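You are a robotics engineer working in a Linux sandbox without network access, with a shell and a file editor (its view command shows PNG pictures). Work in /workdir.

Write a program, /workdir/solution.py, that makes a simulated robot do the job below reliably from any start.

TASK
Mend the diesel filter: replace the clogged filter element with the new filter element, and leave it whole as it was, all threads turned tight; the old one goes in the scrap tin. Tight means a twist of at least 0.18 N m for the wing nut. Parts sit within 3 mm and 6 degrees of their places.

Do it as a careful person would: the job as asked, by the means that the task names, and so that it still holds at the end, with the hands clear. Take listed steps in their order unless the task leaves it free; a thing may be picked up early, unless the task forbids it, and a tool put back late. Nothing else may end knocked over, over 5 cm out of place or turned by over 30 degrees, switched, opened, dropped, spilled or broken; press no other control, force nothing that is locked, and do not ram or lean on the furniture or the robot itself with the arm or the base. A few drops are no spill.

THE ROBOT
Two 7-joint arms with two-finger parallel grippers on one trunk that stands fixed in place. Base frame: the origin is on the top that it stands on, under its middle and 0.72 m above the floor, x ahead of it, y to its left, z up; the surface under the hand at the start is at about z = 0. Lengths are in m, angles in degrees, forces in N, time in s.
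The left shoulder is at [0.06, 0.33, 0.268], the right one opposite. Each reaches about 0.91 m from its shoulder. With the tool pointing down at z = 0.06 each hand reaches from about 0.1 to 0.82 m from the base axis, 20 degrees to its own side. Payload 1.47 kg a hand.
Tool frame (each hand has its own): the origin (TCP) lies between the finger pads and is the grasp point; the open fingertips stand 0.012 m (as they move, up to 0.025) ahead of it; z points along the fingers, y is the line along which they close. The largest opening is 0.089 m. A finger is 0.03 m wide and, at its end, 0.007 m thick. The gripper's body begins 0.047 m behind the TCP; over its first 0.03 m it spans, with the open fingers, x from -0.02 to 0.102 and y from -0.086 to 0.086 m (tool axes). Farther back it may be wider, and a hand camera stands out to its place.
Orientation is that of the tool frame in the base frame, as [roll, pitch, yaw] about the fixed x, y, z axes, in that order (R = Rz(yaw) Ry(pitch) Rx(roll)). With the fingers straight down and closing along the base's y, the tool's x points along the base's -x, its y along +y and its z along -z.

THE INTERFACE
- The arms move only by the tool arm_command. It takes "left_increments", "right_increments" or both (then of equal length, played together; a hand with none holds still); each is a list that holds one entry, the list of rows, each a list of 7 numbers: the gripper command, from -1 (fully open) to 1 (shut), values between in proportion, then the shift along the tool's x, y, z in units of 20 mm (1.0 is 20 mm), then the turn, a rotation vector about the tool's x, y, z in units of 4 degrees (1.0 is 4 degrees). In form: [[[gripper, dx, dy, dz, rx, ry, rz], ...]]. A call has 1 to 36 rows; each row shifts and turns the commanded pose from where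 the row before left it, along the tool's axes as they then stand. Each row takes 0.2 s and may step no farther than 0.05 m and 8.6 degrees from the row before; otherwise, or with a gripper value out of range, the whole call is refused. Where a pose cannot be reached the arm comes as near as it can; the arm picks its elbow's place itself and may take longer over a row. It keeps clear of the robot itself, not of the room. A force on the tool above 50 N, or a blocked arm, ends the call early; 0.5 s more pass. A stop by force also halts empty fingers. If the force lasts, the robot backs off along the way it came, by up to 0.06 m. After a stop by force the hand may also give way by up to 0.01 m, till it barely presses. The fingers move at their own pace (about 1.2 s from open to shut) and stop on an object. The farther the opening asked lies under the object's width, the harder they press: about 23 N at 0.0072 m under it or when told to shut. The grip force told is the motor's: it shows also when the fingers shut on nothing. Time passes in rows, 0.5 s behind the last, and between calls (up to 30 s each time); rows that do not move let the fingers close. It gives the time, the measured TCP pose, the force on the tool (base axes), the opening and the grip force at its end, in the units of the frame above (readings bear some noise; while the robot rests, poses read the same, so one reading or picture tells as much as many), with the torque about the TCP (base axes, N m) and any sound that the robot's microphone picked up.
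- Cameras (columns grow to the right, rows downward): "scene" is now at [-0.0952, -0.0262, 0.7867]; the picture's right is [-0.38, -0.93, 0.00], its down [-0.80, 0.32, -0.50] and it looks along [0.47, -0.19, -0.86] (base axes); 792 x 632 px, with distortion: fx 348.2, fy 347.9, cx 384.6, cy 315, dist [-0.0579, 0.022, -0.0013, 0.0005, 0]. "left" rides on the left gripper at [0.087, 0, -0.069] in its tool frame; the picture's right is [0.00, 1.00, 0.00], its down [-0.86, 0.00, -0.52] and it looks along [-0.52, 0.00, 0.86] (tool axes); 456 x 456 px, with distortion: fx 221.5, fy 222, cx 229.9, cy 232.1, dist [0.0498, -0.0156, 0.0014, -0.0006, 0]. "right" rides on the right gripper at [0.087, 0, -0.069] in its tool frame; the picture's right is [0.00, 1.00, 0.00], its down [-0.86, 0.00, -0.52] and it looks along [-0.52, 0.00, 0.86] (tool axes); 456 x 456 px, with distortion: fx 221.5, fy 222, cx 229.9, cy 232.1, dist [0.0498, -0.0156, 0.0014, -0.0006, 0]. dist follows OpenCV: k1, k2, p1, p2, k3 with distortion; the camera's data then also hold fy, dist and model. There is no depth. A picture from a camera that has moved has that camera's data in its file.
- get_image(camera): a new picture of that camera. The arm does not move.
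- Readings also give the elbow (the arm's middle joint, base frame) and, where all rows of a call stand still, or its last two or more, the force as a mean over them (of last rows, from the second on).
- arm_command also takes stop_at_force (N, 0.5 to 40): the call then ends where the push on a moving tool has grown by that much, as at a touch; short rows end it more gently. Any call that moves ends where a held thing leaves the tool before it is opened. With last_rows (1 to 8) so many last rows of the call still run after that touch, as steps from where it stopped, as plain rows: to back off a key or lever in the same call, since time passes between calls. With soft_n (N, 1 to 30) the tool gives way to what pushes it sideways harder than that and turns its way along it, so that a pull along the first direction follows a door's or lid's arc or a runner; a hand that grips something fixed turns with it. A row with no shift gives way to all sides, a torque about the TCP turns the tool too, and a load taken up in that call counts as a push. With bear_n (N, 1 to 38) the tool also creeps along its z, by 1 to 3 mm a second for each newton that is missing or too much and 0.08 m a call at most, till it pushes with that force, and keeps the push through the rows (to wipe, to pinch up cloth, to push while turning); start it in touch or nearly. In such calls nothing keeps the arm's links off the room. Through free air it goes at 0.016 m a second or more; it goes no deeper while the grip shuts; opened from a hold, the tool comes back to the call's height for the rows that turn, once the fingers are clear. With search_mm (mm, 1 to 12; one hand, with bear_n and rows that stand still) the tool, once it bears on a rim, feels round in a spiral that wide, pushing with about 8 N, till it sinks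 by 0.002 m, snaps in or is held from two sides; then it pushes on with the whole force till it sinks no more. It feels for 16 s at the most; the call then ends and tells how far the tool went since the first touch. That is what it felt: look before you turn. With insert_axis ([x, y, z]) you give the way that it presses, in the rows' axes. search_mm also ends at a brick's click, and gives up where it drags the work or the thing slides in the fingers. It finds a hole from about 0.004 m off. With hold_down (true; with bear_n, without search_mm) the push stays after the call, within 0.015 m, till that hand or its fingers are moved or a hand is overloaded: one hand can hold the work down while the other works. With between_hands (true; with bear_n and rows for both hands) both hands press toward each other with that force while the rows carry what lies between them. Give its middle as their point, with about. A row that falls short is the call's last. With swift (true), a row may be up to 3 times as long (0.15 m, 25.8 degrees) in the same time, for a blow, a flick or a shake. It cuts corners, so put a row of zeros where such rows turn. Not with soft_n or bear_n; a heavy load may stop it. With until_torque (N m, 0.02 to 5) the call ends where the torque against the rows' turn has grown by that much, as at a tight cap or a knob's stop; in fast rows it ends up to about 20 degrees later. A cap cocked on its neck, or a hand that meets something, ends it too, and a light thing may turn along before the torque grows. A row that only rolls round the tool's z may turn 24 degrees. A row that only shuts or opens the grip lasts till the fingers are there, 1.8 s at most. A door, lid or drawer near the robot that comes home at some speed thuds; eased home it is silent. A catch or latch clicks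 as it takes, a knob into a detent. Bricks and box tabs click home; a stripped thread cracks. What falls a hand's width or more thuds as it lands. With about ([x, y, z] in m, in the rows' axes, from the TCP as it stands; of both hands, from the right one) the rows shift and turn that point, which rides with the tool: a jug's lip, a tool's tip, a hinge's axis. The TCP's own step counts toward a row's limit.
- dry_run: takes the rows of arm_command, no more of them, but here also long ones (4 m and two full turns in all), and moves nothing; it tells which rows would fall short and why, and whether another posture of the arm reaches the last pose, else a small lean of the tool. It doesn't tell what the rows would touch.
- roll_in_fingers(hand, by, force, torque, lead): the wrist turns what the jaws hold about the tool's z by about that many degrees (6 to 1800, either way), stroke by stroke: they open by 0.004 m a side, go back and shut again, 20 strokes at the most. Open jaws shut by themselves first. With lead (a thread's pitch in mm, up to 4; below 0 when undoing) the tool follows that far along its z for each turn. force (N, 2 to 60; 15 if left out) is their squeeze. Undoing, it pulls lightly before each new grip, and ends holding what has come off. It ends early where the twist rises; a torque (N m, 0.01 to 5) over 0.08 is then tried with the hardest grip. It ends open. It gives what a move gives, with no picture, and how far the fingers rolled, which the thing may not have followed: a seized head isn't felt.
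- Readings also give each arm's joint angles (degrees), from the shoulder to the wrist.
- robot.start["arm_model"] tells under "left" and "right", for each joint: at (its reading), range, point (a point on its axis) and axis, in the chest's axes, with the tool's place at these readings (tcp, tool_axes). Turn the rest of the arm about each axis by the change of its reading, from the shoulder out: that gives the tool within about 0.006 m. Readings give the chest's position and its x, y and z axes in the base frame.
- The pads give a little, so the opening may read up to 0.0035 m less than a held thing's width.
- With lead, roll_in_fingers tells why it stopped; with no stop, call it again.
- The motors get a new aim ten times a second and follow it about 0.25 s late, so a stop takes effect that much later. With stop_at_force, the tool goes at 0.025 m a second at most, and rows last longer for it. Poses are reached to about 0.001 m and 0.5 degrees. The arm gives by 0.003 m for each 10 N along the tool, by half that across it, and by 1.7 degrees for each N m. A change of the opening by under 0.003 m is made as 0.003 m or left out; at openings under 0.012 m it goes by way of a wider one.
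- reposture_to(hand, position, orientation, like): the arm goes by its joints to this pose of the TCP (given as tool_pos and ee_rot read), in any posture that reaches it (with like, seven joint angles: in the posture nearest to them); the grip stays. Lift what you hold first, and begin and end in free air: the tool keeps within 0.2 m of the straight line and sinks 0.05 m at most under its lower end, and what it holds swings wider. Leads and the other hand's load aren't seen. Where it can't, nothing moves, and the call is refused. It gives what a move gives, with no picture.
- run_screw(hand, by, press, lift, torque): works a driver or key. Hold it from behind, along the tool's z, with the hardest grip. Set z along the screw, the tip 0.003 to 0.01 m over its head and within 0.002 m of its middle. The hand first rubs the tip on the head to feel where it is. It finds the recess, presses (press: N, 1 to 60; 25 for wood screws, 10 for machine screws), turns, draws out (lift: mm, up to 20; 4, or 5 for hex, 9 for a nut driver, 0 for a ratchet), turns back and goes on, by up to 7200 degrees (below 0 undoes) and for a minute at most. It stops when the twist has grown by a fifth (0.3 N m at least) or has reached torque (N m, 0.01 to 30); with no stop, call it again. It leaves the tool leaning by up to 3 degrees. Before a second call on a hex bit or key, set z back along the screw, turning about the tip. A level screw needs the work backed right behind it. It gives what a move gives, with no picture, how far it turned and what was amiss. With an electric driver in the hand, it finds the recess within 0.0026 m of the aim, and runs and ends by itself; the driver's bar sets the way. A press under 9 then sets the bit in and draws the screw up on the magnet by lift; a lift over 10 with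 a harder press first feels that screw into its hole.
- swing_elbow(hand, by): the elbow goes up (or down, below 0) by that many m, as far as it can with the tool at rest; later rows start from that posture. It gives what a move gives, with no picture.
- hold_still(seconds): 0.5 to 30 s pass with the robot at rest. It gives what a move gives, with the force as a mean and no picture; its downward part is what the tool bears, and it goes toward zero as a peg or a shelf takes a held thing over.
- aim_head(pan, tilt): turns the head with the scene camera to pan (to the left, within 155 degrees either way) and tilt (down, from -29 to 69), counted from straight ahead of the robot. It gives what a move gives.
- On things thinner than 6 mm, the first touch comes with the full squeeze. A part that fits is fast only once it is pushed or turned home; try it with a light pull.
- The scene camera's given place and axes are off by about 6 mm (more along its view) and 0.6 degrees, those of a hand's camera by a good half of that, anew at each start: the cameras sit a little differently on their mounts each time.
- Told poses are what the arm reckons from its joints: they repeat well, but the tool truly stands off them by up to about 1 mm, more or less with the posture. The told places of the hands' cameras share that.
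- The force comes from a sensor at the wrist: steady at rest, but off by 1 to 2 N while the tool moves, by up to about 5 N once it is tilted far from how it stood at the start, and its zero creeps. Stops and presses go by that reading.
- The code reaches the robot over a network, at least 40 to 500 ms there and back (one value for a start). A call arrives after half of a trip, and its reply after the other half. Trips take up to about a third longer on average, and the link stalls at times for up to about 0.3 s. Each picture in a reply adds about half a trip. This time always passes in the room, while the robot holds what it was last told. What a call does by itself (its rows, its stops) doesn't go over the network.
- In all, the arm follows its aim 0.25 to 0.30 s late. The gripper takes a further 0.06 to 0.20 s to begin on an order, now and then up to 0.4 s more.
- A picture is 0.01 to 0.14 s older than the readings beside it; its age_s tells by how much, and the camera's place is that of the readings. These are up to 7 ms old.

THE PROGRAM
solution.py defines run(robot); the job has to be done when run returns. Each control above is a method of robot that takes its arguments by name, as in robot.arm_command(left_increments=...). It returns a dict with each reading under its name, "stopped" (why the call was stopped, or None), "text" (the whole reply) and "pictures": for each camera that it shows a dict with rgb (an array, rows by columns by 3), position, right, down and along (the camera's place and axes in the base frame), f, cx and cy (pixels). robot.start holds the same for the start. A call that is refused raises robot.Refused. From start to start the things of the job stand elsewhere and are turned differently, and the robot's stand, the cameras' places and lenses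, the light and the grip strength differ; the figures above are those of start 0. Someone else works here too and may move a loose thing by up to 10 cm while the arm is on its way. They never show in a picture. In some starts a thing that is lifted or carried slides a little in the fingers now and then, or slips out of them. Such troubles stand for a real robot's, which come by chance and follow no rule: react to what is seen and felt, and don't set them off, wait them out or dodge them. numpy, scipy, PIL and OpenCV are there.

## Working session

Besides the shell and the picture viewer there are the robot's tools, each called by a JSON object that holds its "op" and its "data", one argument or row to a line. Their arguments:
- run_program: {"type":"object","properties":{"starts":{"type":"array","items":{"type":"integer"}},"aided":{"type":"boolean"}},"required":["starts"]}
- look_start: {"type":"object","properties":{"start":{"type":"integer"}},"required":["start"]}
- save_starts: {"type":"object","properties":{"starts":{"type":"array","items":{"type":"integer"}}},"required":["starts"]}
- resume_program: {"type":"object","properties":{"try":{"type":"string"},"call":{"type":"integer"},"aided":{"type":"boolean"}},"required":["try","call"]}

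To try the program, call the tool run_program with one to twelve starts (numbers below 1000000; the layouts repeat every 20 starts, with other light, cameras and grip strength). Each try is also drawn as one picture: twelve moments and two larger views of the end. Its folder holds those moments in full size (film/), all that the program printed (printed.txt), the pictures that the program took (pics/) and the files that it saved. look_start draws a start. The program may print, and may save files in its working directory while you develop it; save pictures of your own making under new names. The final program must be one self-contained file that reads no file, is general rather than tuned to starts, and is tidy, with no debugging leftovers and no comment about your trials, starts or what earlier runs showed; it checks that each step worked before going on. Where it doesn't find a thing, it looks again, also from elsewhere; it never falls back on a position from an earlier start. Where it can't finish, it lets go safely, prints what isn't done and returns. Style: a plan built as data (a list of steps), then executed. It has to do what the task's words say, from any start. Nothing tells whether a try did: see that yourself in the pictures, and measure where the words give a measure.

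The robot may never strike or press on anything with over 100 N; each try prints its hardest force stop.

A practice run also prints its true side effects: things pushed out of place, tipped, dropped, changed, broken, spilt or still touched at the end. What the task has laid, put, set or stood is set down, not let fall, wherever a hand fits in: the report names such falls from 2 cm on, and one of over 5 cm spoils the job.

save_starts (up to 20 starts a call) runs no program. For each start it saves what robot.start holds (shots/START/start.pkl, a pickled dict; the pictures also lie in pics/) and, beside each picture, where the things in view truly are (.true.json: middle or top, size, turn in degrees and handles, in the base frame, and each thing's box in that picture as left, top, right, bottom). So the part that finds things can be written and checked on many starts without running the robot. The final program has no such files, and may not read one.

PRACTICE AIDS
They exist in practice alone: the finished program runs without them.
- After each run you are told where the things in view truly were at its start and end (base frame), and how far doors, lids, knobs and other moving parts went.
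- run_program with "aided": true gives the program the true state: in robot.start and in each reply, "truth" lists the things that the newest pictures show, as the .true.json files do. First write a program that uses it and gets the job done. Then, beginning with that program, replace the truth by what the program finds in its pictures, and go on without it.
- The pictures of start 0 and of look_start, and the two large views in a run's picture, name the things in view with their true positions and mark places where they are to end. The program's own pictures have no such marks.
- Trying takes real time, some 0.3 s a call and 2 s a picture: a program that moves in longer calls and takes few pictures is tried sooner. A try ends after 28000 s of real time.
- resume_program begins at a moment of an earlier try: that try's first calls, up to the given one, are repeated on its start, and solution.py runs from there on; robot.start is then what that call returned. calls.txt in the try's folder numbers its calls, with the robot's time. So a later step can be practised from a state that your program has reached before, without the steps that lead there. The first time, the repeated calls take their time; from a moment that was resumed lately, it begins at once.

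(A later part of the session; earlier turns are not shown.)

```bash
cd /workdir && cat src/40_bench.py
```

```text
# ---------------------------------------------------------------- the things and the room between them

def ways_up(step, most):
    """Attitudes of a round thing, about so many degrees apart, up to the given tilt."""
    found = []
    for tilt in np.arange(0, most + 1, step):
        span = 180 if tilt == most else 360
        yaws = np.linspace(0, span, max(1, round(span * np.sin(np.radians(tilt)) / step)), endpoint=False)
        found += [turn('ZY', [yaw, tilt]) for yaw in yaws]
    return found


NUT_TILTS = [(x, 0) for x in range(-150, 181, 30)] + [(0, y) for y in (-55, -28, 28, 55)]


@dataclass(frozen=True)
class Kind:
    """How a thing looks and how it is handled; heights count from its foot."""
    title: str
    shape: Shape
    materials: tuple
    attitudes: list            # the ways in which it may lie
    seat: float = 0.0          # how far over the foot of the filter body it sits
    hold: float = 0.0          # the height of the grasp point when it is taken upright
    mouth: float = 0.0         # the height at which its hole begins to fit the stud closely
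    rights: float = 20.0       # the tilt from which it rocks upright by itself
    period: float = 30.0       # the turn about its axis from one way to grip it to the next
    either_end: bool = False   # whether it is the same upside down

    @property
    def round(self):
        return self.period < 90


def element(title, materials):
    return Kind(title, ELEMENT, materials, ways_up(18, 90), 0.020, 0.075, either_end=True)


KINDS = {
    'nut': Kind('wing nut', NUT, ('steel',), [turn('ZXY', [yaw, *tilt]) for yaw in range(0, 180, 20) for tilt in NUT_TILTS],
                0.130, 0.038, rights=30, period=180),
    'washer': Kind('copper washer', WASHER, ('copper',), ways_up(22.5, 90), 0.125, 0.0257, rights=60, either_end=True),
    'cover': Kind('filter cover', COVER, ('paint',), ways_up(22.5, 180), 0.0555, 0.084, 0.050, rights=25),
    'plate': Kind('pressure plate', PLATE, ('brass',), ways_up(22.5, 180), 0.090, 0.029, rights=70),
    'old': element('clogged filter element', ('soot',)),
    'new': element('new filter element', ('paper', 'steel')),
    'tin': Kind('scrap tin', TIN, ('steel',), [turn('z', yaw) for yaw in range(0, 180, 12)], period=180),
    'body': Kind('filter body', BODY, ('steel',), [turn('z', yaw) for yaw in range(0, 180, 5)], period=180),
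}

UPRIGHT = 8                 # a thing tilted less than this stands
ON_ITS_SIDE = 97            # the tilt at which a thing that was upside down is laid on the way to standing
YAW_RANGE = (-265, 30)      # what the right wrist turns through
EASY_REACH = 0.63           # how far from the shoulder the hand still has some play
GRAZE = 3 * MM              # heights are known so much better than places
AMPLE = 12 * MM             # more room than this is no better


def windings(first, period):
    """The yaws within the wrist's range that lie a multiple of the period from the first."""
    low, high = YAW_RANGE
    return np.arange(low + (first - low) % period, high + 1e-6, period)


def between_jaws(thing, pose):
    """The opening at which the fingers of a tool at that pose meet the thing, and how far off centre that is."""
    x, y, z = pose.inward(thing.points).T
    y = y[(np.abs(x) < 0.015) & (z < 0.0242)]
    return (float(np.ptp(y)), (y.min() + y.max()) / 2) if len(y) else (0.0, 0.0)


def bites(thing, pose):
    """Where jaws with the axes of that pose would hold the thing between two facing spots, well within their pads.

    Gives the drawbacks, the grasp points, and the openings with which to come down to them.
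    """
    x, y, z = pose.inward(thing.points).T
    across, tips = lattice(np.linspace(-0.56, 0.56, 5) * thing.shape.reach, np.linspace(z.min(), z.max(), 16) + 3 * MM).T
    inset = np.minimum(0.015 - np.abs(x - across[:, None]), tips[:, None] - z)
    faces, lows, highs = [], [], []
    for side in (1, -1):
        face = np.where(inset > -MM, side * y, -1).max(1)
        contact = (inset > 2.5 * MM) & (side * y > face[:, None] - 0.6 * MM)
        faces.append(side * face)
        lows.append([np.where(contact, along, 1).min(1) for along in (x, z)])
        highs.append([np.where(contact, along, -1).max(1) for along in (x, z)])
    low, high, width, middle = np.max(lows, 0).T, np.min(highs, 0).T, faces[0] - faces[1], np.mean(faces, 0)
    skew = length(np.maximum(low - high, 0))
    spot = np.clip(np.c_[across, tips - 0.014], np.minimum(low, high), np.maximum(low, high))
    positions = pose.outward(np.c_[across, middle, tips - [fingertip(w) for w in width]])
    lowest = pose.outward(np.c_[across, middle, tips])[:, 2] - 0.015 * abs(pose.axes[2, 0])
    passed = np.where(thing.points[:, 2] > lowest[:, None] - MM, np.abs(y - middle[:, None]), 0).max(1)
    openings = np.minimum(np.ceil(2 * passed / 0.004) * 0.004 + 0.01, FULLY_OPEN)
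    sound = (skew < 0.3 * width) & (width > 3 * MM) & (passed < 0.0415) & (tips - z.min() < 0.062) & (tips - spot[:, 1] < 0.03)
    sound &= lowest > thing.points[:, 2].min()
    costs = (0.2 * length(spot - np.c_[across, tips - 0.016]) + 0.06 * length(spot) + skew) / MM
    return costs[sound], positions[sound], openings[sound]


def approaches(thing, leans):
    """Stances at the thing's middle, from all sides and with these leans, each with what its jaws could bite."""
    axes = thing.pose.axes
    for yaw, lean in product(windings(heading(axes[:, 2 if abs(axes[2, 2]) < 0.99 else 0]), 15), leans):
        stance = Stance(thing.middle, yaw, lean)
        costs, positions, openings = bites(thing, stance.pose)
        yield stance, costs + (lean / 25) ** 2, positions, openings


def footprint(load, lean):
    """The point under the middle of a load, from the grasp point at yaw 0 and that lean, and its radius round it."""
    points = Stance(np.zeros(3), 0, lean).pose.outward(load.points)
    foot = at((points.min(0) + points.max(0)) / 2, points[:, 2].min())
    return foot, length((points - foot)[:, :2]).max()


class Bench:
    """What is known of the things on the bench, and where that leaves room for the hand."""

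    def __init__(self):
        self.board, self.things = None, {}

    def others(self, *names):
        return [thing for name, thing in self.things.items() if name not in names]

    def seat(self, name):
        """The part as it sits in the whole filter."""
        return Thing(KINDS[name].shape, self.things['body'].pose @ Pose(KINDS[name].seat * UP))

    @property
    def stud_top(self):
        return self.things['body'].pose.outward(BODY.height * UP)

    def on_stud(self, thing):
        return length((thing.pose.origin - self.stud_top)[:2]) < 6 * MM and thing.pose.tilt < 2 * UPRIGHT

    def threaded(self, name):
        """Whether the part is known to be on the stud."""
        return name in self.things and self.on_stud(self.things[name])

    def note(self, name, thing):
        """Notes where a thing is; what is on the stud goes along with the filter body."""
        if name == 'body':
            motion = thing.pose @ self.things[name].pose.inverse()
            self.things.update({part: old.carried(motion) for part, old in self.things.items() if self.on_stud(old)})
        self.things[name] = thing

    def stands(self, name):
        """Whether the thing stands upright on the board or beside it."""
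        thing = self.things[name]
        inside = 'tin' in self.things and self.in_tin(thing)
        return thing.pose.tilt < UPRIGHT and thing.pose.origin[2] < BOARD.height + 2 * MM and not inside

    def levelled(self, name, thing):
        """A nearly upright thing, made quite so and set on the floor that it is near."""
        floors = np.array([0, BOARD.height, BOARD.height + 0.012, self.seat(name).pose.origin[2]])
        z = thing.middle[2] - thing.shape.middle[2]
        floor = floors[np.argmin(np.abs(floors - z))]
        return upright(thing.shape, thing.middle, floor if abs(floor - z) < 2.5 * MM else z, heading(thing.pose.axes[:, 0]))

    def in_tin(self, thing):
        return bool(np.all(np.abs(self.things['tin'].pose.inward(thing.middle)) < [0.04, 0.035, 0.05]))

    @staticmethod
    def room(clouds, things, ample=AMPLE):
        """For each cloud of points, its least distance from the things."""
        points = clouds.reshape(-1, 3)
        gaps = np.full(len(points), ample)
        for thing in things:
            near = np.flatnonzero(length(points - thing.middle) < thing.shape.reach + ample)
            gaps[near] = np.minimum(gaps[near], thing.distance(points[near]))
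        return gaps.reshape(clouds.shape[:-1]).min(-1)

    def drawback(self, stance, positions, things):
        """What speaks against the stance at each of the positions, in mm of room; infinite where the hand doesn't fit.

        Nothing is known of what stands round the board, so the hand had better be high where it is far out.
        """
        clouds = outline(stance.but(position=GRAZE * UP)) + positions[:, None]
        room, lowest = self.room(clouds, things), clouds[:, clouds[0, :, 2] < clouds[0, :, 2].min() + 0.02]
        ground = np.minimum(self.room(lowest, [self.board]), lowest[..., 2].min(-1))
        beyond = self.board.distance(clouds[:, ::7] * [1, 1, 0] + 0.007 * UP)
        exposed = np.mean((beyond > 0) * np.maximum(0.06 + beyond - clouds[:, ::7, 2], 0), -1)
        return np.where((room > 1.5 * MM) & (ground > GRAZE), (0.3 * exposed - room) / MM, np.inf)

    def plain_grips(self, name, thing):
        """The ways to take the part from above where it stands as that thing, each with its drawback."""
        kind = KINDS[name]
        position = thing.pose.outward(kind.hold * UP)
        yaws = windings(heading(thing.pose.axes[:, 0]) if not kind.round else 0, kind.period)
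        width = between_jaws(thing, Stance(position, yaws[0]).pose)[0]
        if self.on_stud(thing):
            return [(0, Stance(position, yaws[yaws < 10].max(), 0, width + 0.016))]
        grips = [(penalty + 0.005 * abs(yaw), Stance(position, yaw, 0, width + slack))
                 for yaw in yaws for slack, penalty in ((0.016, 0), (0.008, 5))]
        return [(penalty + self.drawback(grip, position[None], self.others(name))[0], grip) for penalty, grip in grips]

    def roomy(self, name, options):
        """Those of the options (a drawback, a grip on the part, and more) that have room, about the best first."""
        options, others = sorted(options, key=lambda option: option[0]), self.others(name)
        for first in range(0, len(options), 150):
            yield from best_first([(cost + self.drawback(grip, grip.position[None], others)[0], grip, *more)
                                   for cost, grip, *more in options[first:first + 150]])

    def pinches(self, name):
        """The ways to take a part from straight above however it lies, the best first."""
        return self.roomy(name, [(cost, stance.but(position=position, opening=opening))
                                 for stance, *found in approaches(self.things[name], [0]) for cost, position, opening in zip(*found)])

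    def turnings(self, name):
        """The ways to bring a part nearer to standing, the best first: a grip, and the lean at which to let go."""
        kind, thing, options = KINDS[name], self.things[name], []
        leans = np.arange(-50, 76, 5)
        ups = np.array([Stance(UP, 0, lean).pose.axes[2] for lean in leans]).T
        for stance, costs, positions, openings in approaches(thing, range(-40, 61, 10)):
            load = thing.carried(stance.pose.inverse())
            cosines = load.pose.axes[:, 2] @ ups
            tilts = np.degrees(np.arccos(np.clip(np.abs(cosines) if kind.either_end else cosines, -1, 1)))
            gains = np.where(tilts <= kind.rights, 0.5 * tilts, 60 + 0.3 * np.abs(tilts - ON_ITS_SIDE)) + (leans / 25) ** 2
            clear = np.min(hand_hull(0) @ ups, 0) - np.min(load.points @ ups, 0) + stance.pose.inward(positions) @ ups
            totals = np.where(clear > 0, costs[:, None] + gains, np.inf)
            options += [(total.min(), stance.but(position=position, opening=opening), leans[total.argmin()])
                        for total, position, opening in zip(totals, positions, openings) if np.isfinite(total.min())]
        return self.roomy(name, options)

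    def landings(self, load, stance, spots, drawbacks, yaws, things):
        """Stances with that lean and opening that stand the load (in the tool's frame) on one of the spots."""
        foot, sample, found = footprint(load, stance.lean)[0], load.points[::1 + len(load.points) // 150], []
        for yaw in yaws if len(spots) else ():
            positions = spots - turn('z', yaw) @ foot
            turned = stance.but(position=GRAZE * UP, yaw=yaw)
            costs = drawbacks + self.drawback(turned, positions, things) + 0.005 * abs(yaw - stance.yaw)
            costs[self.room(turned.pose.outward(sample) + positions[:, None], things) < 2 * MM] = np.inf
            for _ in range(3):
                best = np.argmin(costs)
                found.append((costs[best], stance.but(position=positions[best], yaw=yaw)))
                costs[length(spots - spots[best]) < 0.06] = np.inf
        return found

    def free_spots(self, radius, things):
        """The spots of the board that may have room for something of that radius, and their drawbacks."""
        spots = board_spots(self.board, 0.75 * radius + 2 * MM, 0.012)
        free = self.room(spots[:, None] + np.outer(np.arange(0.001, 0.07, 0.006), UP), things, radius + 0.03) - radius
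        inset = np.min(BOARD.hull.max(0)[:2] - np.abs(self.board.pose.inward(spots)[:, :2]), -1) - radius
        stretch = np.maximum(length(spots[:, :2] - SHOULDER) - EASY_REACH, 0)
        drawbacks = 20 * length((spots - self.stud_top)[:, :2]) + 0.4 * (stretch - free - np.minimum(inset, 0.015)) / MM
        return spots[free > -0.3 * radius], (drawbacks - np.minimum(np.minimum(free, inset), 0) / MM)[free > -0.3 * radius]

    def on_board(self, name, load, stance):
        """The ways to stand the part on a free spot of the board, the best first; one spot is kept for the cover."""
        def handy(goal):
            landed = load.carried(goal.pose)
            standing = upright(load.shape, landed.middle, BOARD.height, heading(landed.pose.axes[:, 0]))
            return any(cost < -3 for cost, _ in self.plain_grips(name, standing))

        things, booked = self.others(name), []
        if 'tin' in self.things:
            things.append(Thing(ELEMENT, self.things['tin'].pose))
        if name != 'cover' and self.threaded('cover'):
            spots, drawbacks = self.free_spots(COVER.radius, things)
            booked = [Thing(COVER, Pose(spot)) for spot in spots[np.argsort(drawbacks)[:1]]]
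        spots, drawbacks = self.free_spots(footprint(load, stance.lean)[1], things + booked)
        goals = best_first(self.landings(load, stance, spots, drawbacks, windings(0, 45), things))
        return chain(filter(handy, goals), goals)

    def into_tin(self, name, load, stance):
        """The ways to stand the part in the middle of the tin, the best first."""
        tin = self.things['tin'].pose
        spot = tin.outward(3 * MM * UP) + footprint(load, stance.lean)[1] * np.sin(np.radians(tin.tilt)) * UP
        return best_first(self.landings(load, stance, spot[None], 0, windings(heading(tin.axes[:, 0]), 45), self.others(name)))


def best_first(options):
    """The options that have a finite drawback, without it, in its order."""
    return [option[1:] if len(option) > 2 else option[1]
            for option in sorted(options, key=lambda option: option[0]) if np.isfinite(option[0])]
```

```bash
cd /workdir && sed -n 1,330p src/50_job.py
```

```text
# ---------------------------------------------------------------- the job

STACK = ('old', 'plate', 'cover', 'washer', 'nut')      # as the filter is found, from the bottom up
TALLEST = BOARD.height + BODY.height + NUT.height       # nothing on the board can stand higher
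PITCH = 1.5 * MM
ALOFT = 0.35                                            # at this height the hand may swing about
TIGHT = 0.25                                            # N m; the filter body itself turns at not much more

# Slacks: the doubt in a pose, in m along and radians about the base axes.
LEVEL = np.array([0.004, 0.004, 0.0001, 0.001, 0.001, 0.15])
ROUGH = np.array([0.02, 0.02, 0.0004, 0.001, 0.001, 0.1])
HELD = np.array([0.001, 0.0005, 0.0001, 0.002, 0.002, 0.02])
SLID = np.array([0.003, 0.0005, 0.003, 0.005, 0.05, 0.02])
SEATED = np.array([0.0002, 0.0002, 0.004, 0.03, 0.03, 0.02])

# Shares of a thing's edges that have to show: where it is expected, and where it is sought.
CONFIRMED, FOUND = 0.37, 0.425

# Where the hand looks from: x, y, z and yaw. First in the base frame, then from the board's middle.
LOOKOUTS = ((0.38, 0.05, 0.38, 0), (0.33, -0.05, 0.38, -90), (0.27, 0.05, 0.38, -180), (0.5, -0.2, 0.38, 0), (0.4, 0.2, 0.38, -30))
STATIONS = ((0.2, 0, 0.38, 0), (0.02, 0, 0.38, 0), (0, -0.125, 0.38, -90), (-0.06, 0, 0.38, -180))
FAR_STATIONS = ((0.1, 0.15, 0.36, -230), (-0.1, -0.2, 0.36, -150), (0.1, -0.3, 0.36, -60), (0.2, 0.12, 0.36, 20))
# The views round the filter: yaw, lean, height, and how far back from the stud.
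ROUND = ((-180, 0, 0.3, 0), (-180, 0, 0.2, 0), (-90, 0, 0.2, 0), (0, 0, 0.3, 0), (0, -25, 0.215, 0.03), (0, 0, 0.2, 0))
SIDES = ((-0.03, 0.07, 0), (0.06, 0, 0), (-0.03, -0.07, 0))      # the views round any other place
OUT_OF_THE_WAY = Stance(np.array([0.25, 0.52, 0.42]), 0)

# The heights at which a loose thing may rest: on the bench, and, counted from its seat, on the filter.
LOW_FLOORS, PERCHES = (0, 0.005, 0.01, 0.015, 0.021, 0.027), np.arange(-0.021, 0.05, 0.007)

# Where a hole is sought (mm) if it isn't found at the first try; a held part is less sure along x.
FEELING = np.array([(0, 0), (1.1, 0), (-1.1, 0), (0, 1), (0, -1), (2.2, 0), (-2.2, 0), (1.1, 1), (-1.1, -1)]) * MM


class Job:
    """The steps of the plan, and the skills that they are made of. The right hand does the work."""

    def __init__(self, robot):
        self.robot, self.hand, self.left, self.bench = robot, Hand(robot, 'right'), Hand(robot, 'left'), Bench()
        self.held = self.load = None    # the name of the part in the hand, and that part in the tool's frame
        self.width = 0.0                # the opening at which the jaws last closed on a part
        self.tare = 0.0                 # the upward force that the empty hand reads
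        self.lost = {}                  # for a thing that has to be sought, where it was last
        self.failures = []              # the grips that have failed since the last one that held
        self.views = self.first = None  # the latest survey, while it holds; the first one and what was known then

    # -------- getting about

    def route(self, start, goal, load=None):
        """Up, across and down: the corners of a way that passes over everything."""
        top = max([0 if load else TALLEST] + [thing.points[:, 2].max() for thing in self.bench.others()])
        points = np.vstack([hand_hull(0), load.points]) if load else hand_hull(0)
        level = top + 0.015 - min(np.min(points @ start.but(lean=lean).pose.axes[2])
                                  for lean in np.linspace(start.lean, goal.lean, 5))
        return [start.at_height(max(level, start.position[2])), goal.at_height(max(level, goal.position[2])), goal]

    def glide(self, goal):
        """Goes straight to the stance through free air; if the arm falls short, it comes back."""
        hand, start = self.hand, self.hand.aim
        if goal.gap(start.pose) > MM or abs(goal.yaw - start.yaw) > 1 or goal.opening != start.opening:
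            try:
                hand.move(goal, step=0.025 if self.load else 0.04)
            except Trouble:
                hand.move(start)
                raise
            hand.reckon()
            self.check_load()

    def travel(self, goal):
        """Goes to the stance over everything, and on the way mends the arm's posture if need be."""
        hand = self.hand
        up, across, goal = self.route(hand.aim, goal.but(opening=0) if self.load else goal, self.load)
        self.glide(up)
        self.glide(across)
        aloft = across.at_height(max(across.position[2], ALOFT))
        if hand.cramp > 60 and hand.reaches([aloft]):
            self.glide(aloft)
            with suppress(self.robot.Refused):
                hand.reposture(aloft)
        self.glide(goal)

    def reachable(self, goals, start=None, load=None):
        """The first of the goals that the arm can get to, by way of the start if there is one."""
        lead = self.route(self.hand.aim, start) if start else []
        return next((goal for goal in islice(goals, 16) if self.hand.reaches(lead + self.route(start or self.hand.aim, goal, load))), None)

    def go_home(self):
        """Goes up over the board, and into the usual posture if the arm has lost it."""
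        hand, home = self.hand, Stance(at(self.bench.board.middle, ALOFT), -90, opening=0 if self.load else FULLY_OPEN)
        with suppress(Trouble):
            hand.move(hand.aim.at_height(max(hand.aim.position[2], ALOFT)))
        with suppress(Trouble):
            if hand.reaches([home]):
                self.glide(home)
        if hand.cramp > 30 or hand.miss(home) > 8 * MM:
            hand.reposture(home)

    # -------- looking

    def look_from(self, stance):
        self.travel(stance)
        return self.hand.look()

    def survey(self, stations):
        """Views of the bench from those stations that the arm reaches."""
        stances = [Stance(at(self.bench.board.middle, 0) + place, yaw) for *place, yaw in stations]
        return [self.look_from(stance) for stance in stances if self.reachable([stance])]

    def find_filter(self):
        """Finds the filter by its painted cover, and the board under it."""
        self.left.move(OUT_OF_THE_WAY, step=0.04)
        bench, steel, lid = self.bench, KINDS['body'].materials, BOARD.height + KINDS['cover'].seat
        for *place, yaw in LOOKOUTS:
            views = [self.look_from(Stance(np.array(place), yaw))]
            for lead in leads(COVER, ('paint',), views, [], at(place, lid + 0.04))[0][:6]:
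                covers = scan(COVER, ('paint',), views, patch(lead, 0.04, 0.003), [np.eye(3)], [lid], 2)
                cover = settle(covers, ('paint',), views, [], LEVEL, 0)
                bodies = scan(BODY, steel, views, patch(cover.thing.middle, 0.006, 0.003), KINDS['body'].attitudes, [BOARD.height], 2)
                body = settle(bodies, steel, views, [cover.thing], LEVEL, 0)
                if min(cover.edges, body.edges) > 0.45:
                    boards = [Thing(BOARD, body.thing.pose @ Pose((side * 0.075, 0, -BOARD.height))) for side in (1, -1)]
                    bench.board = settle(boards, ('wood',), views, [body.thing, cover.thing], ROUGH, 0).thing
                    bench.things = {'body': body.thing}
                    bench.things.update({name: bench.seat(name) for name in STACK})
                    return
        raise Trouble('the filter is not to be seen')

    def recalibrate(self, views, names):
        """Fits the camera's mount, the board and these parts of the filter to the views; gives the parts."""
        bench = self.bench
        *parts, board = calibrate(self.hand.mount, views, [*map(bench.things.get, names), bench.board],
                                  [ROUGH] * len(names) + [ROUGH + [0, 0, 0.003, 0, 0, 0]])
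        bench.board = upright(BOARD, board.middle, 0, heading(board.pose.axes[:, 0]))
        bench.note('body', bench.levelled('body', parts[0]))
        for view in (*self.views, *views):
            view.refresh()
        return parts

    def measure(self):
        """Surveys the bench and goes round the filter, to learn just where it stands and how the camera sits."""
        bench = self.bench
        self.views = self.survey(STATIONS)
        balance(self.hand.mount, self.views, bench.board, bench.others())
        self.recalibrate(self.views, ('body', 'cover'))
        close = [self.look_from(Stance(at(bench.stud_top, z) + turn('z', yaw)[:, 0] * back, yaw, lean)) for yaw, lean, z, back in ROUND]
        self.recalibrate(close, ('body', 'cover'))
        z = bench.seat('nut').pose.origin[2]
        bench.things['nut'], = scan(NUT, ('steel',), close, patch(bench.stud_top, 0.002, 0.001), KINDS['body'].attitudes, [z], 1)
        body, cover, nut = self.recalibrate(close, ('body', 'cover', 'nut'))
        if judge(body, ('steel',), close, [cover]).edges < 0.4:
            raise Trouble('the pictures of the filter do not agree')
        bench.things['nut'] = upright(NUT, bench.stud_top, z, heading(nut.pose.axes[:, 0]))
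        self.first = self.views, dict(bench.things)

    def in_the_way(self, name, views):
        """All that may hide the thing in these views."""
        return self.bench.others(name) + [self.load.carried(view.tool) for view in views if self.load]

    def sighted(self, name, view, slack=LEVEL):
        """Whether the view shows the thing about where it is thought to be; notes just where."""
        kind, thing, others = KINDS[name], self.bench.things[name], self.in_the_way(name, [view])
        if kind.round and thing.pose.tilt < UPRIGHT:
            slack = slack * [1, 1, 1, 1, 1, 0.001]
        sighting = settle([thing], kind.materials, [view], others, slack, rounds=int(name != 'body'))
        if sighting.trust > CONFIRMED:
            self.bench.note(name, sighting.thing)
        return sighting.trust > CONFIRMED

    def forget(self, name):
        """Notes that the thing has to be sought anew."""
        self.lost[name] = self.bench.things.pop(name).middle

    def confirm(self, name, view, slack=LEVEL):
        if not self.sighted(name, view, slack):
            if name != 'body':
                self.forget(name)
            else:
                self.inspect(name, self.bench.stud_top, [BOARD.height], 0.12)
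            raise Trouble(f'the {KINDS[name].title} is not where it was')

    def look_round(self, place, z):
        """Views of a place from three sides and as nearly above it as the arm gets; none if it is too far out."""
        hand, away = self.hand, heading(self.bench.stud_top - place)
        inward = unit(at(self.bench.board.middle - place, 0))
        yaws = sorted(windings(0, 45), key=lambda yaw: abs(wrapped(yaw - away)) + 0.1 * abs(yaw - hand.aim.yaw))
        for back, yaw in product((0, 0.06, 0.12), yaws):
            stances = [Stance(at(place, z) + back * inward + turn('z', yaw) @ side, yaw) for side in SIDES]
            way = [corner for leg in zip([hand.aim, *stances], stances) for corner in self.route(*leg, self.load)]
            if back * inward @ turn('z', yaw)[:, 0] < 0.03 and hand.reaches(way):
                return [self.look_from(stance) for stance in stances]
        return []

    def inspect(self, name, place, floors=LOW_FLOORS, half=0.03):
        """Takes a close look at a place; True if the thing is there, in whatever way it lies."""
        bench, kind = self.bench, KINDS[name]
        far_out = np.clip(bench.board.distance(at(place, 0.007)) - 0.1, 0, 0.11)
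        hang = self.load.points[:, 2].max() if self.load else 0
        views = self.look_round(place, 0.2 + max(0.4 * max(floors), half - 0.03, far_out, hang))
        if not views:
            return False
        others = self.in_the_way(name, views)
        starts = scan(kind.shape, kind.materials, views, patch(place, half, 0.0025), kind.attitudes, floors)
        if kind.seat and length((place - bench.stud_top)[:2]) < half:
            ways = [np.eye(3)] if kind.round else KINDS['body'].attitudes
            heights = bench.seat(name).pose.origin[2] + np.arange(0, 0.009, 0.002)
            starts += scan(kind.shape, kind.materials, views, patch(bench.stud_top, MM, MM), ways, heights, 1)
        sighting = settle(starts, kind.materials, views, others)
        thing = sighting.thing
        inside = thing.pose.outward(kind.shape.skin - 1.5 * MM * kind.shape.normals)
        sunk = np.mean(bench.room(inside[:, None], others) < 0)
        if sighting.trust - sighting.luck < FOUND or sighting.extent < 200 or sunk > 0.12:
            return False
        if kind.either_end and thing.pose.tilt > 90:
            thing = centred(kind.shape, thing.middle, thing.pose.axes @ turn('x', 180))
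        if thing.pose.tilt < (UPRIGHT if name != 'tin' else 3):
            thing = adjust([bench.levelled(name, thing)], [LEVEL], views, others)[0]
        bench.note(name, thing)
        return True

    def places(self, name, views, earlier):
        """Where the views suggest that the thing may be, the likeliest first, with the floors to try there."""
        bench, kind = self.bench, KINDS[name]
        if name == 'tin':
            tins = scan(TIN, kind.materials, views, patch(bench.board.middle, 0.22, 0.005), kind.attitudes, (0, 0.008, 0.015), 3)
            return [(tin.middle, LOW_FLOORS) for tin in tins]
        around, found = at(bench.board.middle, 0.008 + 0.45 * kind.shape.height), []
        if earlier:
            now, then = ([thing for key, thing in known.items() if key not in ('body', 'tin')] for known in (bench.things, earlier[1]))
            points, heats = leads(kind.shape, kind.materials, views, now, around, (earlier[0], then))
            found = [(point, LOW_FLOORS) for point in points[heats > 0.12][:3]]
            perches = bench.seat(name).pose.origin[2] + PERCHES
            found.insert(int(np.sum(heats[:1] > 0.25)), (bench.stud_top, perches[perches < bench.stud_top[2] + 0.003], 0.04))
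        points = leads(kind.shape, kind.materials[:1], views, bench.others(), around)[0]
        return found + [(point, LOW_FLOORS) for point in points[:3] if all(length(point - other) > 0.03 for other, *_ in found)]

    def locate(self, name):
        """Seeks the thing all over the bench, unless its place is known."""
        if name in self.bench.things or name in self.lost and self.inspect(name, self.lost.pop(name)):
            return
        self.views = self.views or self.survey(STATIONS)
        comparable = self.views is not self.first[0] and len(self.views) == len(self.first[0])
        if not any(self.inspect(name, *place) for place in self.places(name, self.views, self.first if comparable else None)):
            if not any(self.inspect(name, *place) for place in self.places(name, self.survey(FAR_STATIONS), None)):
                raise Trouble(f'the {KINDS[name].title} is not to be found')

    # -------- taking and putting

    def holds(self):
        """Whether the jaws are still on what they closed on; they get time to close again if they have given."""
        if abs(self.hand.opening - self.width) > 2 * MM or self.hand.read('finger_force') < 12:
            self.hand.rest(1.5)
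        return abs(self.hand.opening - self.width) < 2.8 * MM

    def check_load(self):
        if self.load and not self.holds():
            raise Trouble(f'the {KINDS[self.held].title} has slipped out of the hand')

    def has_failed(self, grip):
        return any(grip.gap(failure.pose) < 0.025 for failure in self.failures)

    def plain_grip(self, name):
        """The best way to take the part upright from above, if there is one."""
        thing = self.bench.things[name]
        if thing.pose.tilt < UPRIGHT or self.bench.on_stud(thing):
            return self.reachable(sorted(best_first(self.bench.plain_grips(name, thing)), key=self.has_failed))

    def grasp(self, name, grip):
        """Closes the jaws on the part, after a look from just above it and another from between the fingers."""
        hand, bench = self.hand, self.bench
        planned, on_stud = bench.things[name], bench.threaded(name)
        top = max(planned.points[:, 2].max(), on_stud * bench.stud_top[2])
        view = self.look_from(grip.shifted((top + 0.012 - outline(grip)[:, 2].min()) * UP))
        if on_stud:
            self.confirm('body', view)
        self.confirm(name, view)
        seen = bench.things[name]
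        motion = seen.pose @ planned.pose.inverse()
        position = bench.stud_top if on_stud else motion.outward(grip.position)
        grip = grip.but(position=at(position, grip.position[2]), yaw=grip.yaw + heading(motion.axes[:, 0]))
        self.failures.append(grip)
        hand.move(grip.at_height(hand.aim.position[2]))
        short = hand.feel_down(grip.position[2], 0.004, 5)
        if short > 0.2 * MM:
            hand.move(hand.aim.shifted(MM * UP))
        if short > 3 * MM or not on_stud and not (self.sighted(name, hand.look()) and apart(bench.things[name], seen) < 5 * MM):
            self.forget(name)
            raise Trouble(f'the fingers did not get round the {KINDS[name].title}')
        bench.things[name], self.tare, self.views = seen, hand.read('force')[2], None
        hand.set_jaws(0)
        self.width = hand.opening
        if not 0.66 * self.width < between_jaws(seen, grip.pose)[0] < 2 * self.width:
            self.forget(name)
            raise Trouble(f'the jaws did not close on the {KINDS[name].title}')

    def lift(self, name):
        """Lifts the part that the jaws have closed on, till it is clear of the stud or of the ground."""
        hand, on_stud = self.hand, self.bench.threaded(name)
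        if on_stud and name == 'nut':
            self.unscrew()
        thing = self.bench.things.pop(name)
        load = thing.carried(hand.aim.pose.inverse())
        self.held, self.load = name, load.nudged([0, -between_jaws(load, Pose())[1], 0, 0, 0, 0])
        start, rise = hand.aim, 0.015 + on_stud * (self.bench.stud_top - thing.pose.origin)[2]
        if not hand.move(start.shifted(rise * UP), 0.005, stop_at_force=8):
            hand.feel_down(start.position[2], 0.005, 5)
            self.held = self.load = None
            raise Trouble(f'the {KINDS[name].title} is stuck')
        self.check_load()
        self.failures.clear()

    def let_go(self, thing):
        """Opens the jaws a little and draws them up off the load, which then stands as that thing."""
        hand = self.hand
        self.check_load()
        self.bench.things[self.held], self.held, self.load = thing, None, None
        hand.set_jaws(min(self.width + 0.012, FULLY_OPEN))
        hand.move(hand.aim.shifted((thing.points[:, 2].max() + 0.012 - outline(hand.aim)[:, 2].min()) * UP), 0.015)

    def set_down(self, goal):
        """Sets the load down by touch."""
        self.travel(goal.shifted(0.02 * UP))
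        for _ in range(2):
            above = self.hand.feel_down(goal.position[2] - 0.012, 0.0025, 2.5) - 0.012
            if above < 4 * MM:
                break
        if above > 0.014:
            raise Trouble(f'something is in the way of the {KINDS[self.held].title}')
        self.let_go(self.load.carried(goal.pose))
```

```bash
cd /workdir && sed -n 330,620p src/50_job.py
```

```text
        self.let_go(self.load.carried(goal.pose))

    def moves(self, name):
        """Pairs of a grip and a landing on the board that bring the part nearer to standing free, the best first."""
        bench, tried = self.bench, set()
        plain = self.plain_grip(name)
        for grip, lean in chain([(plain, 0)] if plain else [], bench.turnings(name) if not plain else []):
            if (grip.yaw, grip.lean) not in tried and len(tried) < 40 and (plain or not self.has_failed(grip)):
                tried.add((grip.yaw, grip.lean))
                if grip is plain or self.reachable([grip]):
                    load = bench.things[name].carried(grip.pose.inverse())
                    goal = self.reachable(bench.on_board(name, load, grip.but(lean=lean)), grip, load)
                    if goal:
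                        yield grip, goal

    def clear(self, name):
        """Brings the part to stand upright and free, where it can be taken from above."""
        for _ in range(6):
            self.locate(name)
            if self.bench.stands(name) and self.plain_grip(name):
                return
            grip, goal = next(self.moves(name), (None, None))
            if not grip:
                self.forget(name)
                self.failures.clear()
                raise Trouble(f'there is no way to get at the {KINDS[name].title}')
            self.grasp(name, grip)
            self.lift(name)
            self.set_down(goal)
            if grip.lean or goal.lean:
                self.go_home()
            if grip.lean or goal.lean or not self.sighted(name, self.hand.look()):
                self.inspect(name, self.bench.things.pop(name).middle)
        raise Trouble(f'the {KINDS[name].title} will not stand')

    def take(self, name):
        """Takes the part upright from above."""
        self.locate(name)
        if not self.bench.threaded(name):
            self.clear(name)
        grip = self.plain_grip(name)
        if not grip:
            raise Trouble(f'the {KINDS[name].title} is out of reach')
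        self.grasp(name, grip)
        self.lift(name)

    # -------- the wing nut

    def twist(self, yaw, swing=15, **guard):
        """Turns the nut till the hand is at that yaw, following the thread."""
        aim = self.hand.aim
        return self.hand.move(Stance(aim.position + PITCH * (yaw - aim.yaw) / 360 * UP, yaw, opening=0), swing=swing, **guard)

    def regrip(self, yaw):
        """Lets go of the wings, swings back to that yaw, and takes them again."""
        wide = self.hand.aim.but(opening=2 * NUT.radius + 0.009)
        self.hand.follow([wide, *wide.toward(wide.but(yaw=yaw), swing=23), wide.but(yaw=yaw, opening=0)])
        if not self.holds():
            self.forget('nut')
            raise Trouble('the jaws did not close on the wings')

    def thread_holds(self):
        """Whether the nut withstands a light pull; if not, it stays lifted off the stud."""
        hand, start = self.hand, self.hand.aim
        for rise in (2.2 * MM, 3.6 * MM, 5 * MM):
            hand.follow([start.shifted(rise * UP)] * 5)
            if self.tare - hand.read('force')[2] > 2.5:
                return hand.move(start)
        return False

    def unscrew(self):
        for _ in range(20):
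            self.twist(0)
            if not self.thread_holds():
                self.bench.things['nut'] = upright(NUT, self.bench.stud_top, self.hand.aim.position[2] - KINDS['nut'].hold)
                return
            self.regrip(-180)
        raise Trouble('the wing nut does not come off')

    def start_thread(self):
        """Sets the held nut on the stud and gives it half a turn; True if the thread has caught."""
        hand, load = self.hand, self.load
        touch = self.bench.stud_top[2] + load.pose.origin[2]
        hand.move(hand.aim.at_height(touch + 0.006), 0.005)
        if not 0.2 * MM < hand.feel_down(touch - 0.005, 0.001, 3) < 0.01:
            return False
        self.check_load()
        self.held = self.load = None
        self.bench.things['nut'] = upright(NUT, self.bench.stud_top, self.bench.stud_top[2] - PITCH / 2)
        self.twist(-180)
        if self.thread_holds():
            hand.set_jaws(0.02)
            return True
        self.held, self.load = 'nut', load
        del self.bench.things['nut']
        return False

    def tighten(self):
        hand = self.hand
        if not self.bench.threaded('nut'):
            self.fit('nut')
        self.grasp('nut', *best_first(self.bench.plain_grips('nut', self.bench.things['nut'])))
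        for _ in range(20):
            if not self.twist(-180, until_torque=0.1):
                break
            self.regrip(0)
        torques = [0.0]
        while torques[-1] < TIGHT and len(torques) < 11:
            self.twist(hand.aim.yaw - 2.5)
            hand.rest()
            torques.append(hand.read('torque')[2])
        self.bench.things['nut'] = upright(NUT, self.bench.stud_top, hand.aim.position[2] - KINDS['nut'].hold, hand.aim.yaw)
        hand.set_jaws(0.03)
        if max(torques) < 0.21:
            raise Trouble('the wing nut is not tight yet')
        if not self.sits('nut'):
            self.clear('nut')
            raise Trouble('the wing nut jammed before it was down')
        print(f'The wing nut is turned tight with {max(torques):.2f} N m.')

    # -------- the elements and the parts over them

    def scrap(self, name):
        """Sets the part down in the tin, standing or lying."""
        bench = self.bench
        if 'tin' in bench.things:
            self.inspect('tin', bench.things.pop('tin').middle)
        self.locate('tin')
        self.locate(name)
        lying = abs(bench.things[name].pose.tilt - 90) < 2 * UPRIGHT
        grip = self.reachable(filterfalse(self.has_failed, bench.pinches(name))) if lying else self.plain_grip(name)
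        if bench.in_tin(bench.things[name]) and (not grip or len(self.failures) > 2):
            return
        if grip:
            self.grasp(name, grip)
            self.lift(name)
        else:
            self.take(name)
        stance, tin = self.hand.aim.but(opening=self.width + 0.012), bench.things['tin']
        goal = self.reachable(bench.into_tin(name, self.load, stance), load=self.load)
        if not goal:
            raise Trouble('there is no way into the tin')
        self.confirm('tin', self.look_from(goal.shifted(0.08 * UP)))
        self.set_down(goal.shifted(bench.things['tin'].middle - tin.middle))
        if not (self.inspect(name, bench.things.pop(name).middle) and bench.in_tin(bench.things[name])):
            raise Trouble(f'the {KINDS[name].title} is not in the tin')

    def line_up(self, offset):
        """Brings the load's hole over the stud, by what the picture shows of both."""
        hand, bench, kind = self.hand, self.bench, KINDS[self.held]

        def over_stud():
            down = Stance(np.zeros(3), 0, opening=0)
            hole, foot = (down.pose.outward(self.load.pose.outward(z * UP)) for z in (kind.mouth, 0))
            return down.but(position=bench.stud_top + 0.015 * UP - at(hole, foot[2]))

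        view = self.look_from(over_stud())
        self.confirm('body', view)
        firm, slid = (settle([self.load.carried(view.tool)], kind.materials, [view], bench.others(), slack, 1) for slack in (HELD, SLID))
        sighting = slid if slid.edges > firm.edges + (0.02 if apart(slid.thing, firm.thing) > 3 * MM else 0.12) else firm
        if sighting.edges < 0.25 or sighting.thing.pose.tilt > 6:
            raise Trouble(f'the {kind.title} has shifted in the fingers')
        self.load = sighting.thing.carried(view.tool.inverse())
        hand.move(over_stud().shifted(at(offset, 0)))

    def sits(self, name):
        """Whether a look from above shows the part down on its seat."""
        bench, aim = self.bench, self.hand.aim
        view = self.look_from(Stance(at(bench.stud_top, max(aim.position[2], 0.21)), aim.yaw, opening=0.07))
        self.confirm('body', view)
        expected = Thing(KINDS[name].shape, Pose(bench.seat(name).pose.origin, bench.things[name].pose.axes))
        self.confirm(name, view, SEATED)
        if apart(bench.things[name], expected) > 3 * MM:
            return False
        bench.things[name] = expected
        return True

    def slide_on(self):
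        """Lowers the load over the stud, slowly where it may meet something; True if it came down to its seat."""
        hand, name = self.hand, self.held
        hang = self.load.pose.origin[2]
        entry, seat = self.bench.stud_top[2] - KINDS[name].mouth + hang, self.bench.seat(name).pose.origin[2] + hang
        path = [hand.aim]
        for z, step in ((entry + 0.004, 0.004), (entry - 0.004, 0.001), (seat + 0.004, 0.004), (seat - 0.005, 0.0015)):
            path += path[-1].toward(hand.aim.at_height(z), step)
        hand.follow(path[1:], stop_at_force=2.5)
        if hand.aim.position[2] > seat + 0.005:
            return False
        self.let_go(self.bench.seat(name))
        if not self.sits(name):
            raise Trouble(f'the {KINDS[name].title} does not sit right')
        return True

    def fit(self, name):
        """Puts the part on the stud: down on its seat, or, if it is the nut, with its thread started."""
        self.take(name)
        for offset in FEELING:
            self.line_up(offset)
            if self.start_thread() if name == 'nut' else self.slide_on():
                return
        raise Trouble(f'the {KINDS[name].title} does not go onto the stud')

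    def check(self):
        """Makes sure that the clogged element is still in the tin, and leaves the hand clear."""
        bench = self.bench
        if not (self.inspect('old', bench.things.pop('old', bench.things['tin']).middle) and bench.in_tin(bench.things['old'])):
            self.scrap('old')
        self.go_home()

    # -------- when something has gone wrong

    def regroup(self):
        """Gets the hand up and empty; what it still holds is set down on the board."""
        hand, self.views = self.hand, None
        hand.rest(1.5)
        if self.load and not self.holds():
            self.lost[self.held], self.held, self.load = hand.pose.origin, None, None
        if not self.load and hand.aim.opening == 0:
            hand.set_jaws(min(max(hand.opening, self.width) + 0.012, FULLY_OPEN))
        stance = hand.aim.but(opening=self.width + 0.012)
        if self.bench.board:
            self.go_home()
        if self.load:
            name = self.held
            self.locate('tin')
            goal = self.reachable(self.bench.on_board(name, self.load, stance), load=self.load)
            if not goal:
                raise Trouble(f'there is no room to set the {KINDS[name].title} down')
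            self.set_down(goal)
            self.inspect(name, self.bench.things.pop(name).middle)

    def leave_off(self):
        """Lowers what the hand may still hold till it rests on something, and lets go."""
        with suppress(Trouble, self.robot.Refused):
            if self.load:
                self.hand.feel_down(0, 0.004, 3)
                self.let_go(self.load.carried(self.hand.aim.pose))

    def attempt(self, action, *arguments, tries=7):
        """Does a step, beginning it anew after each trouble; False if it can't be done."""
        troubled = False
        for number in range(tries + 1):
            try:
                if troubled:
                    self.regroup()
                if number < tries:
                    action(self, *arguments)
                return number < tries
            except (Trouble, self.robot.Refused, ValueError, LookupError) as trouble:
                print(f'Trouble: {trouble}')
                troubled = True
        return False


PLAN = [
    ('find the filter', Job.find_filter),
    ('measure where the filter stands', Job.measure),
    ('find the scrap tin', Job.locate, 'tin'),
    ('have the new element stand ready', Job.clear, 'new'),
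    ('undo the wing nut and set it aside', Job.clear, 'nut'),
    ('set the copper washer aside', Job.clear, 'washer'),
    ('set the cover aside', Job.clear, 'cover'),
    ('set the pressure plate aside', Job.clear, 'plate'),
    ('put the clogged element in the scrap tin', Job.scrap, 'old'),
    ('fit the new element', Job.fit, 'new'),
    ('fit the pressure plate', Job.fit, 'plate'),
    ('fit the cover', Job.fit, 'cover'),
    ('fit the copper washer', Job.fit, 'washer'),
    ('start the wing nut on its thread', Job.fit, 'nut'),
    ('tighten the wing nut', Job.tighten),
    ('check the work', Job.check),
]


def run(robot):
    job = Job(robot)
    for number, (_, *step) in enumerate(PLAN):
        if not job.attempt(*step):
            job.leave_off()
            print('Not done:', '; '.join(title for title, *_ in PLAN[number:]))
            return
    print('The filter is mended.')
```

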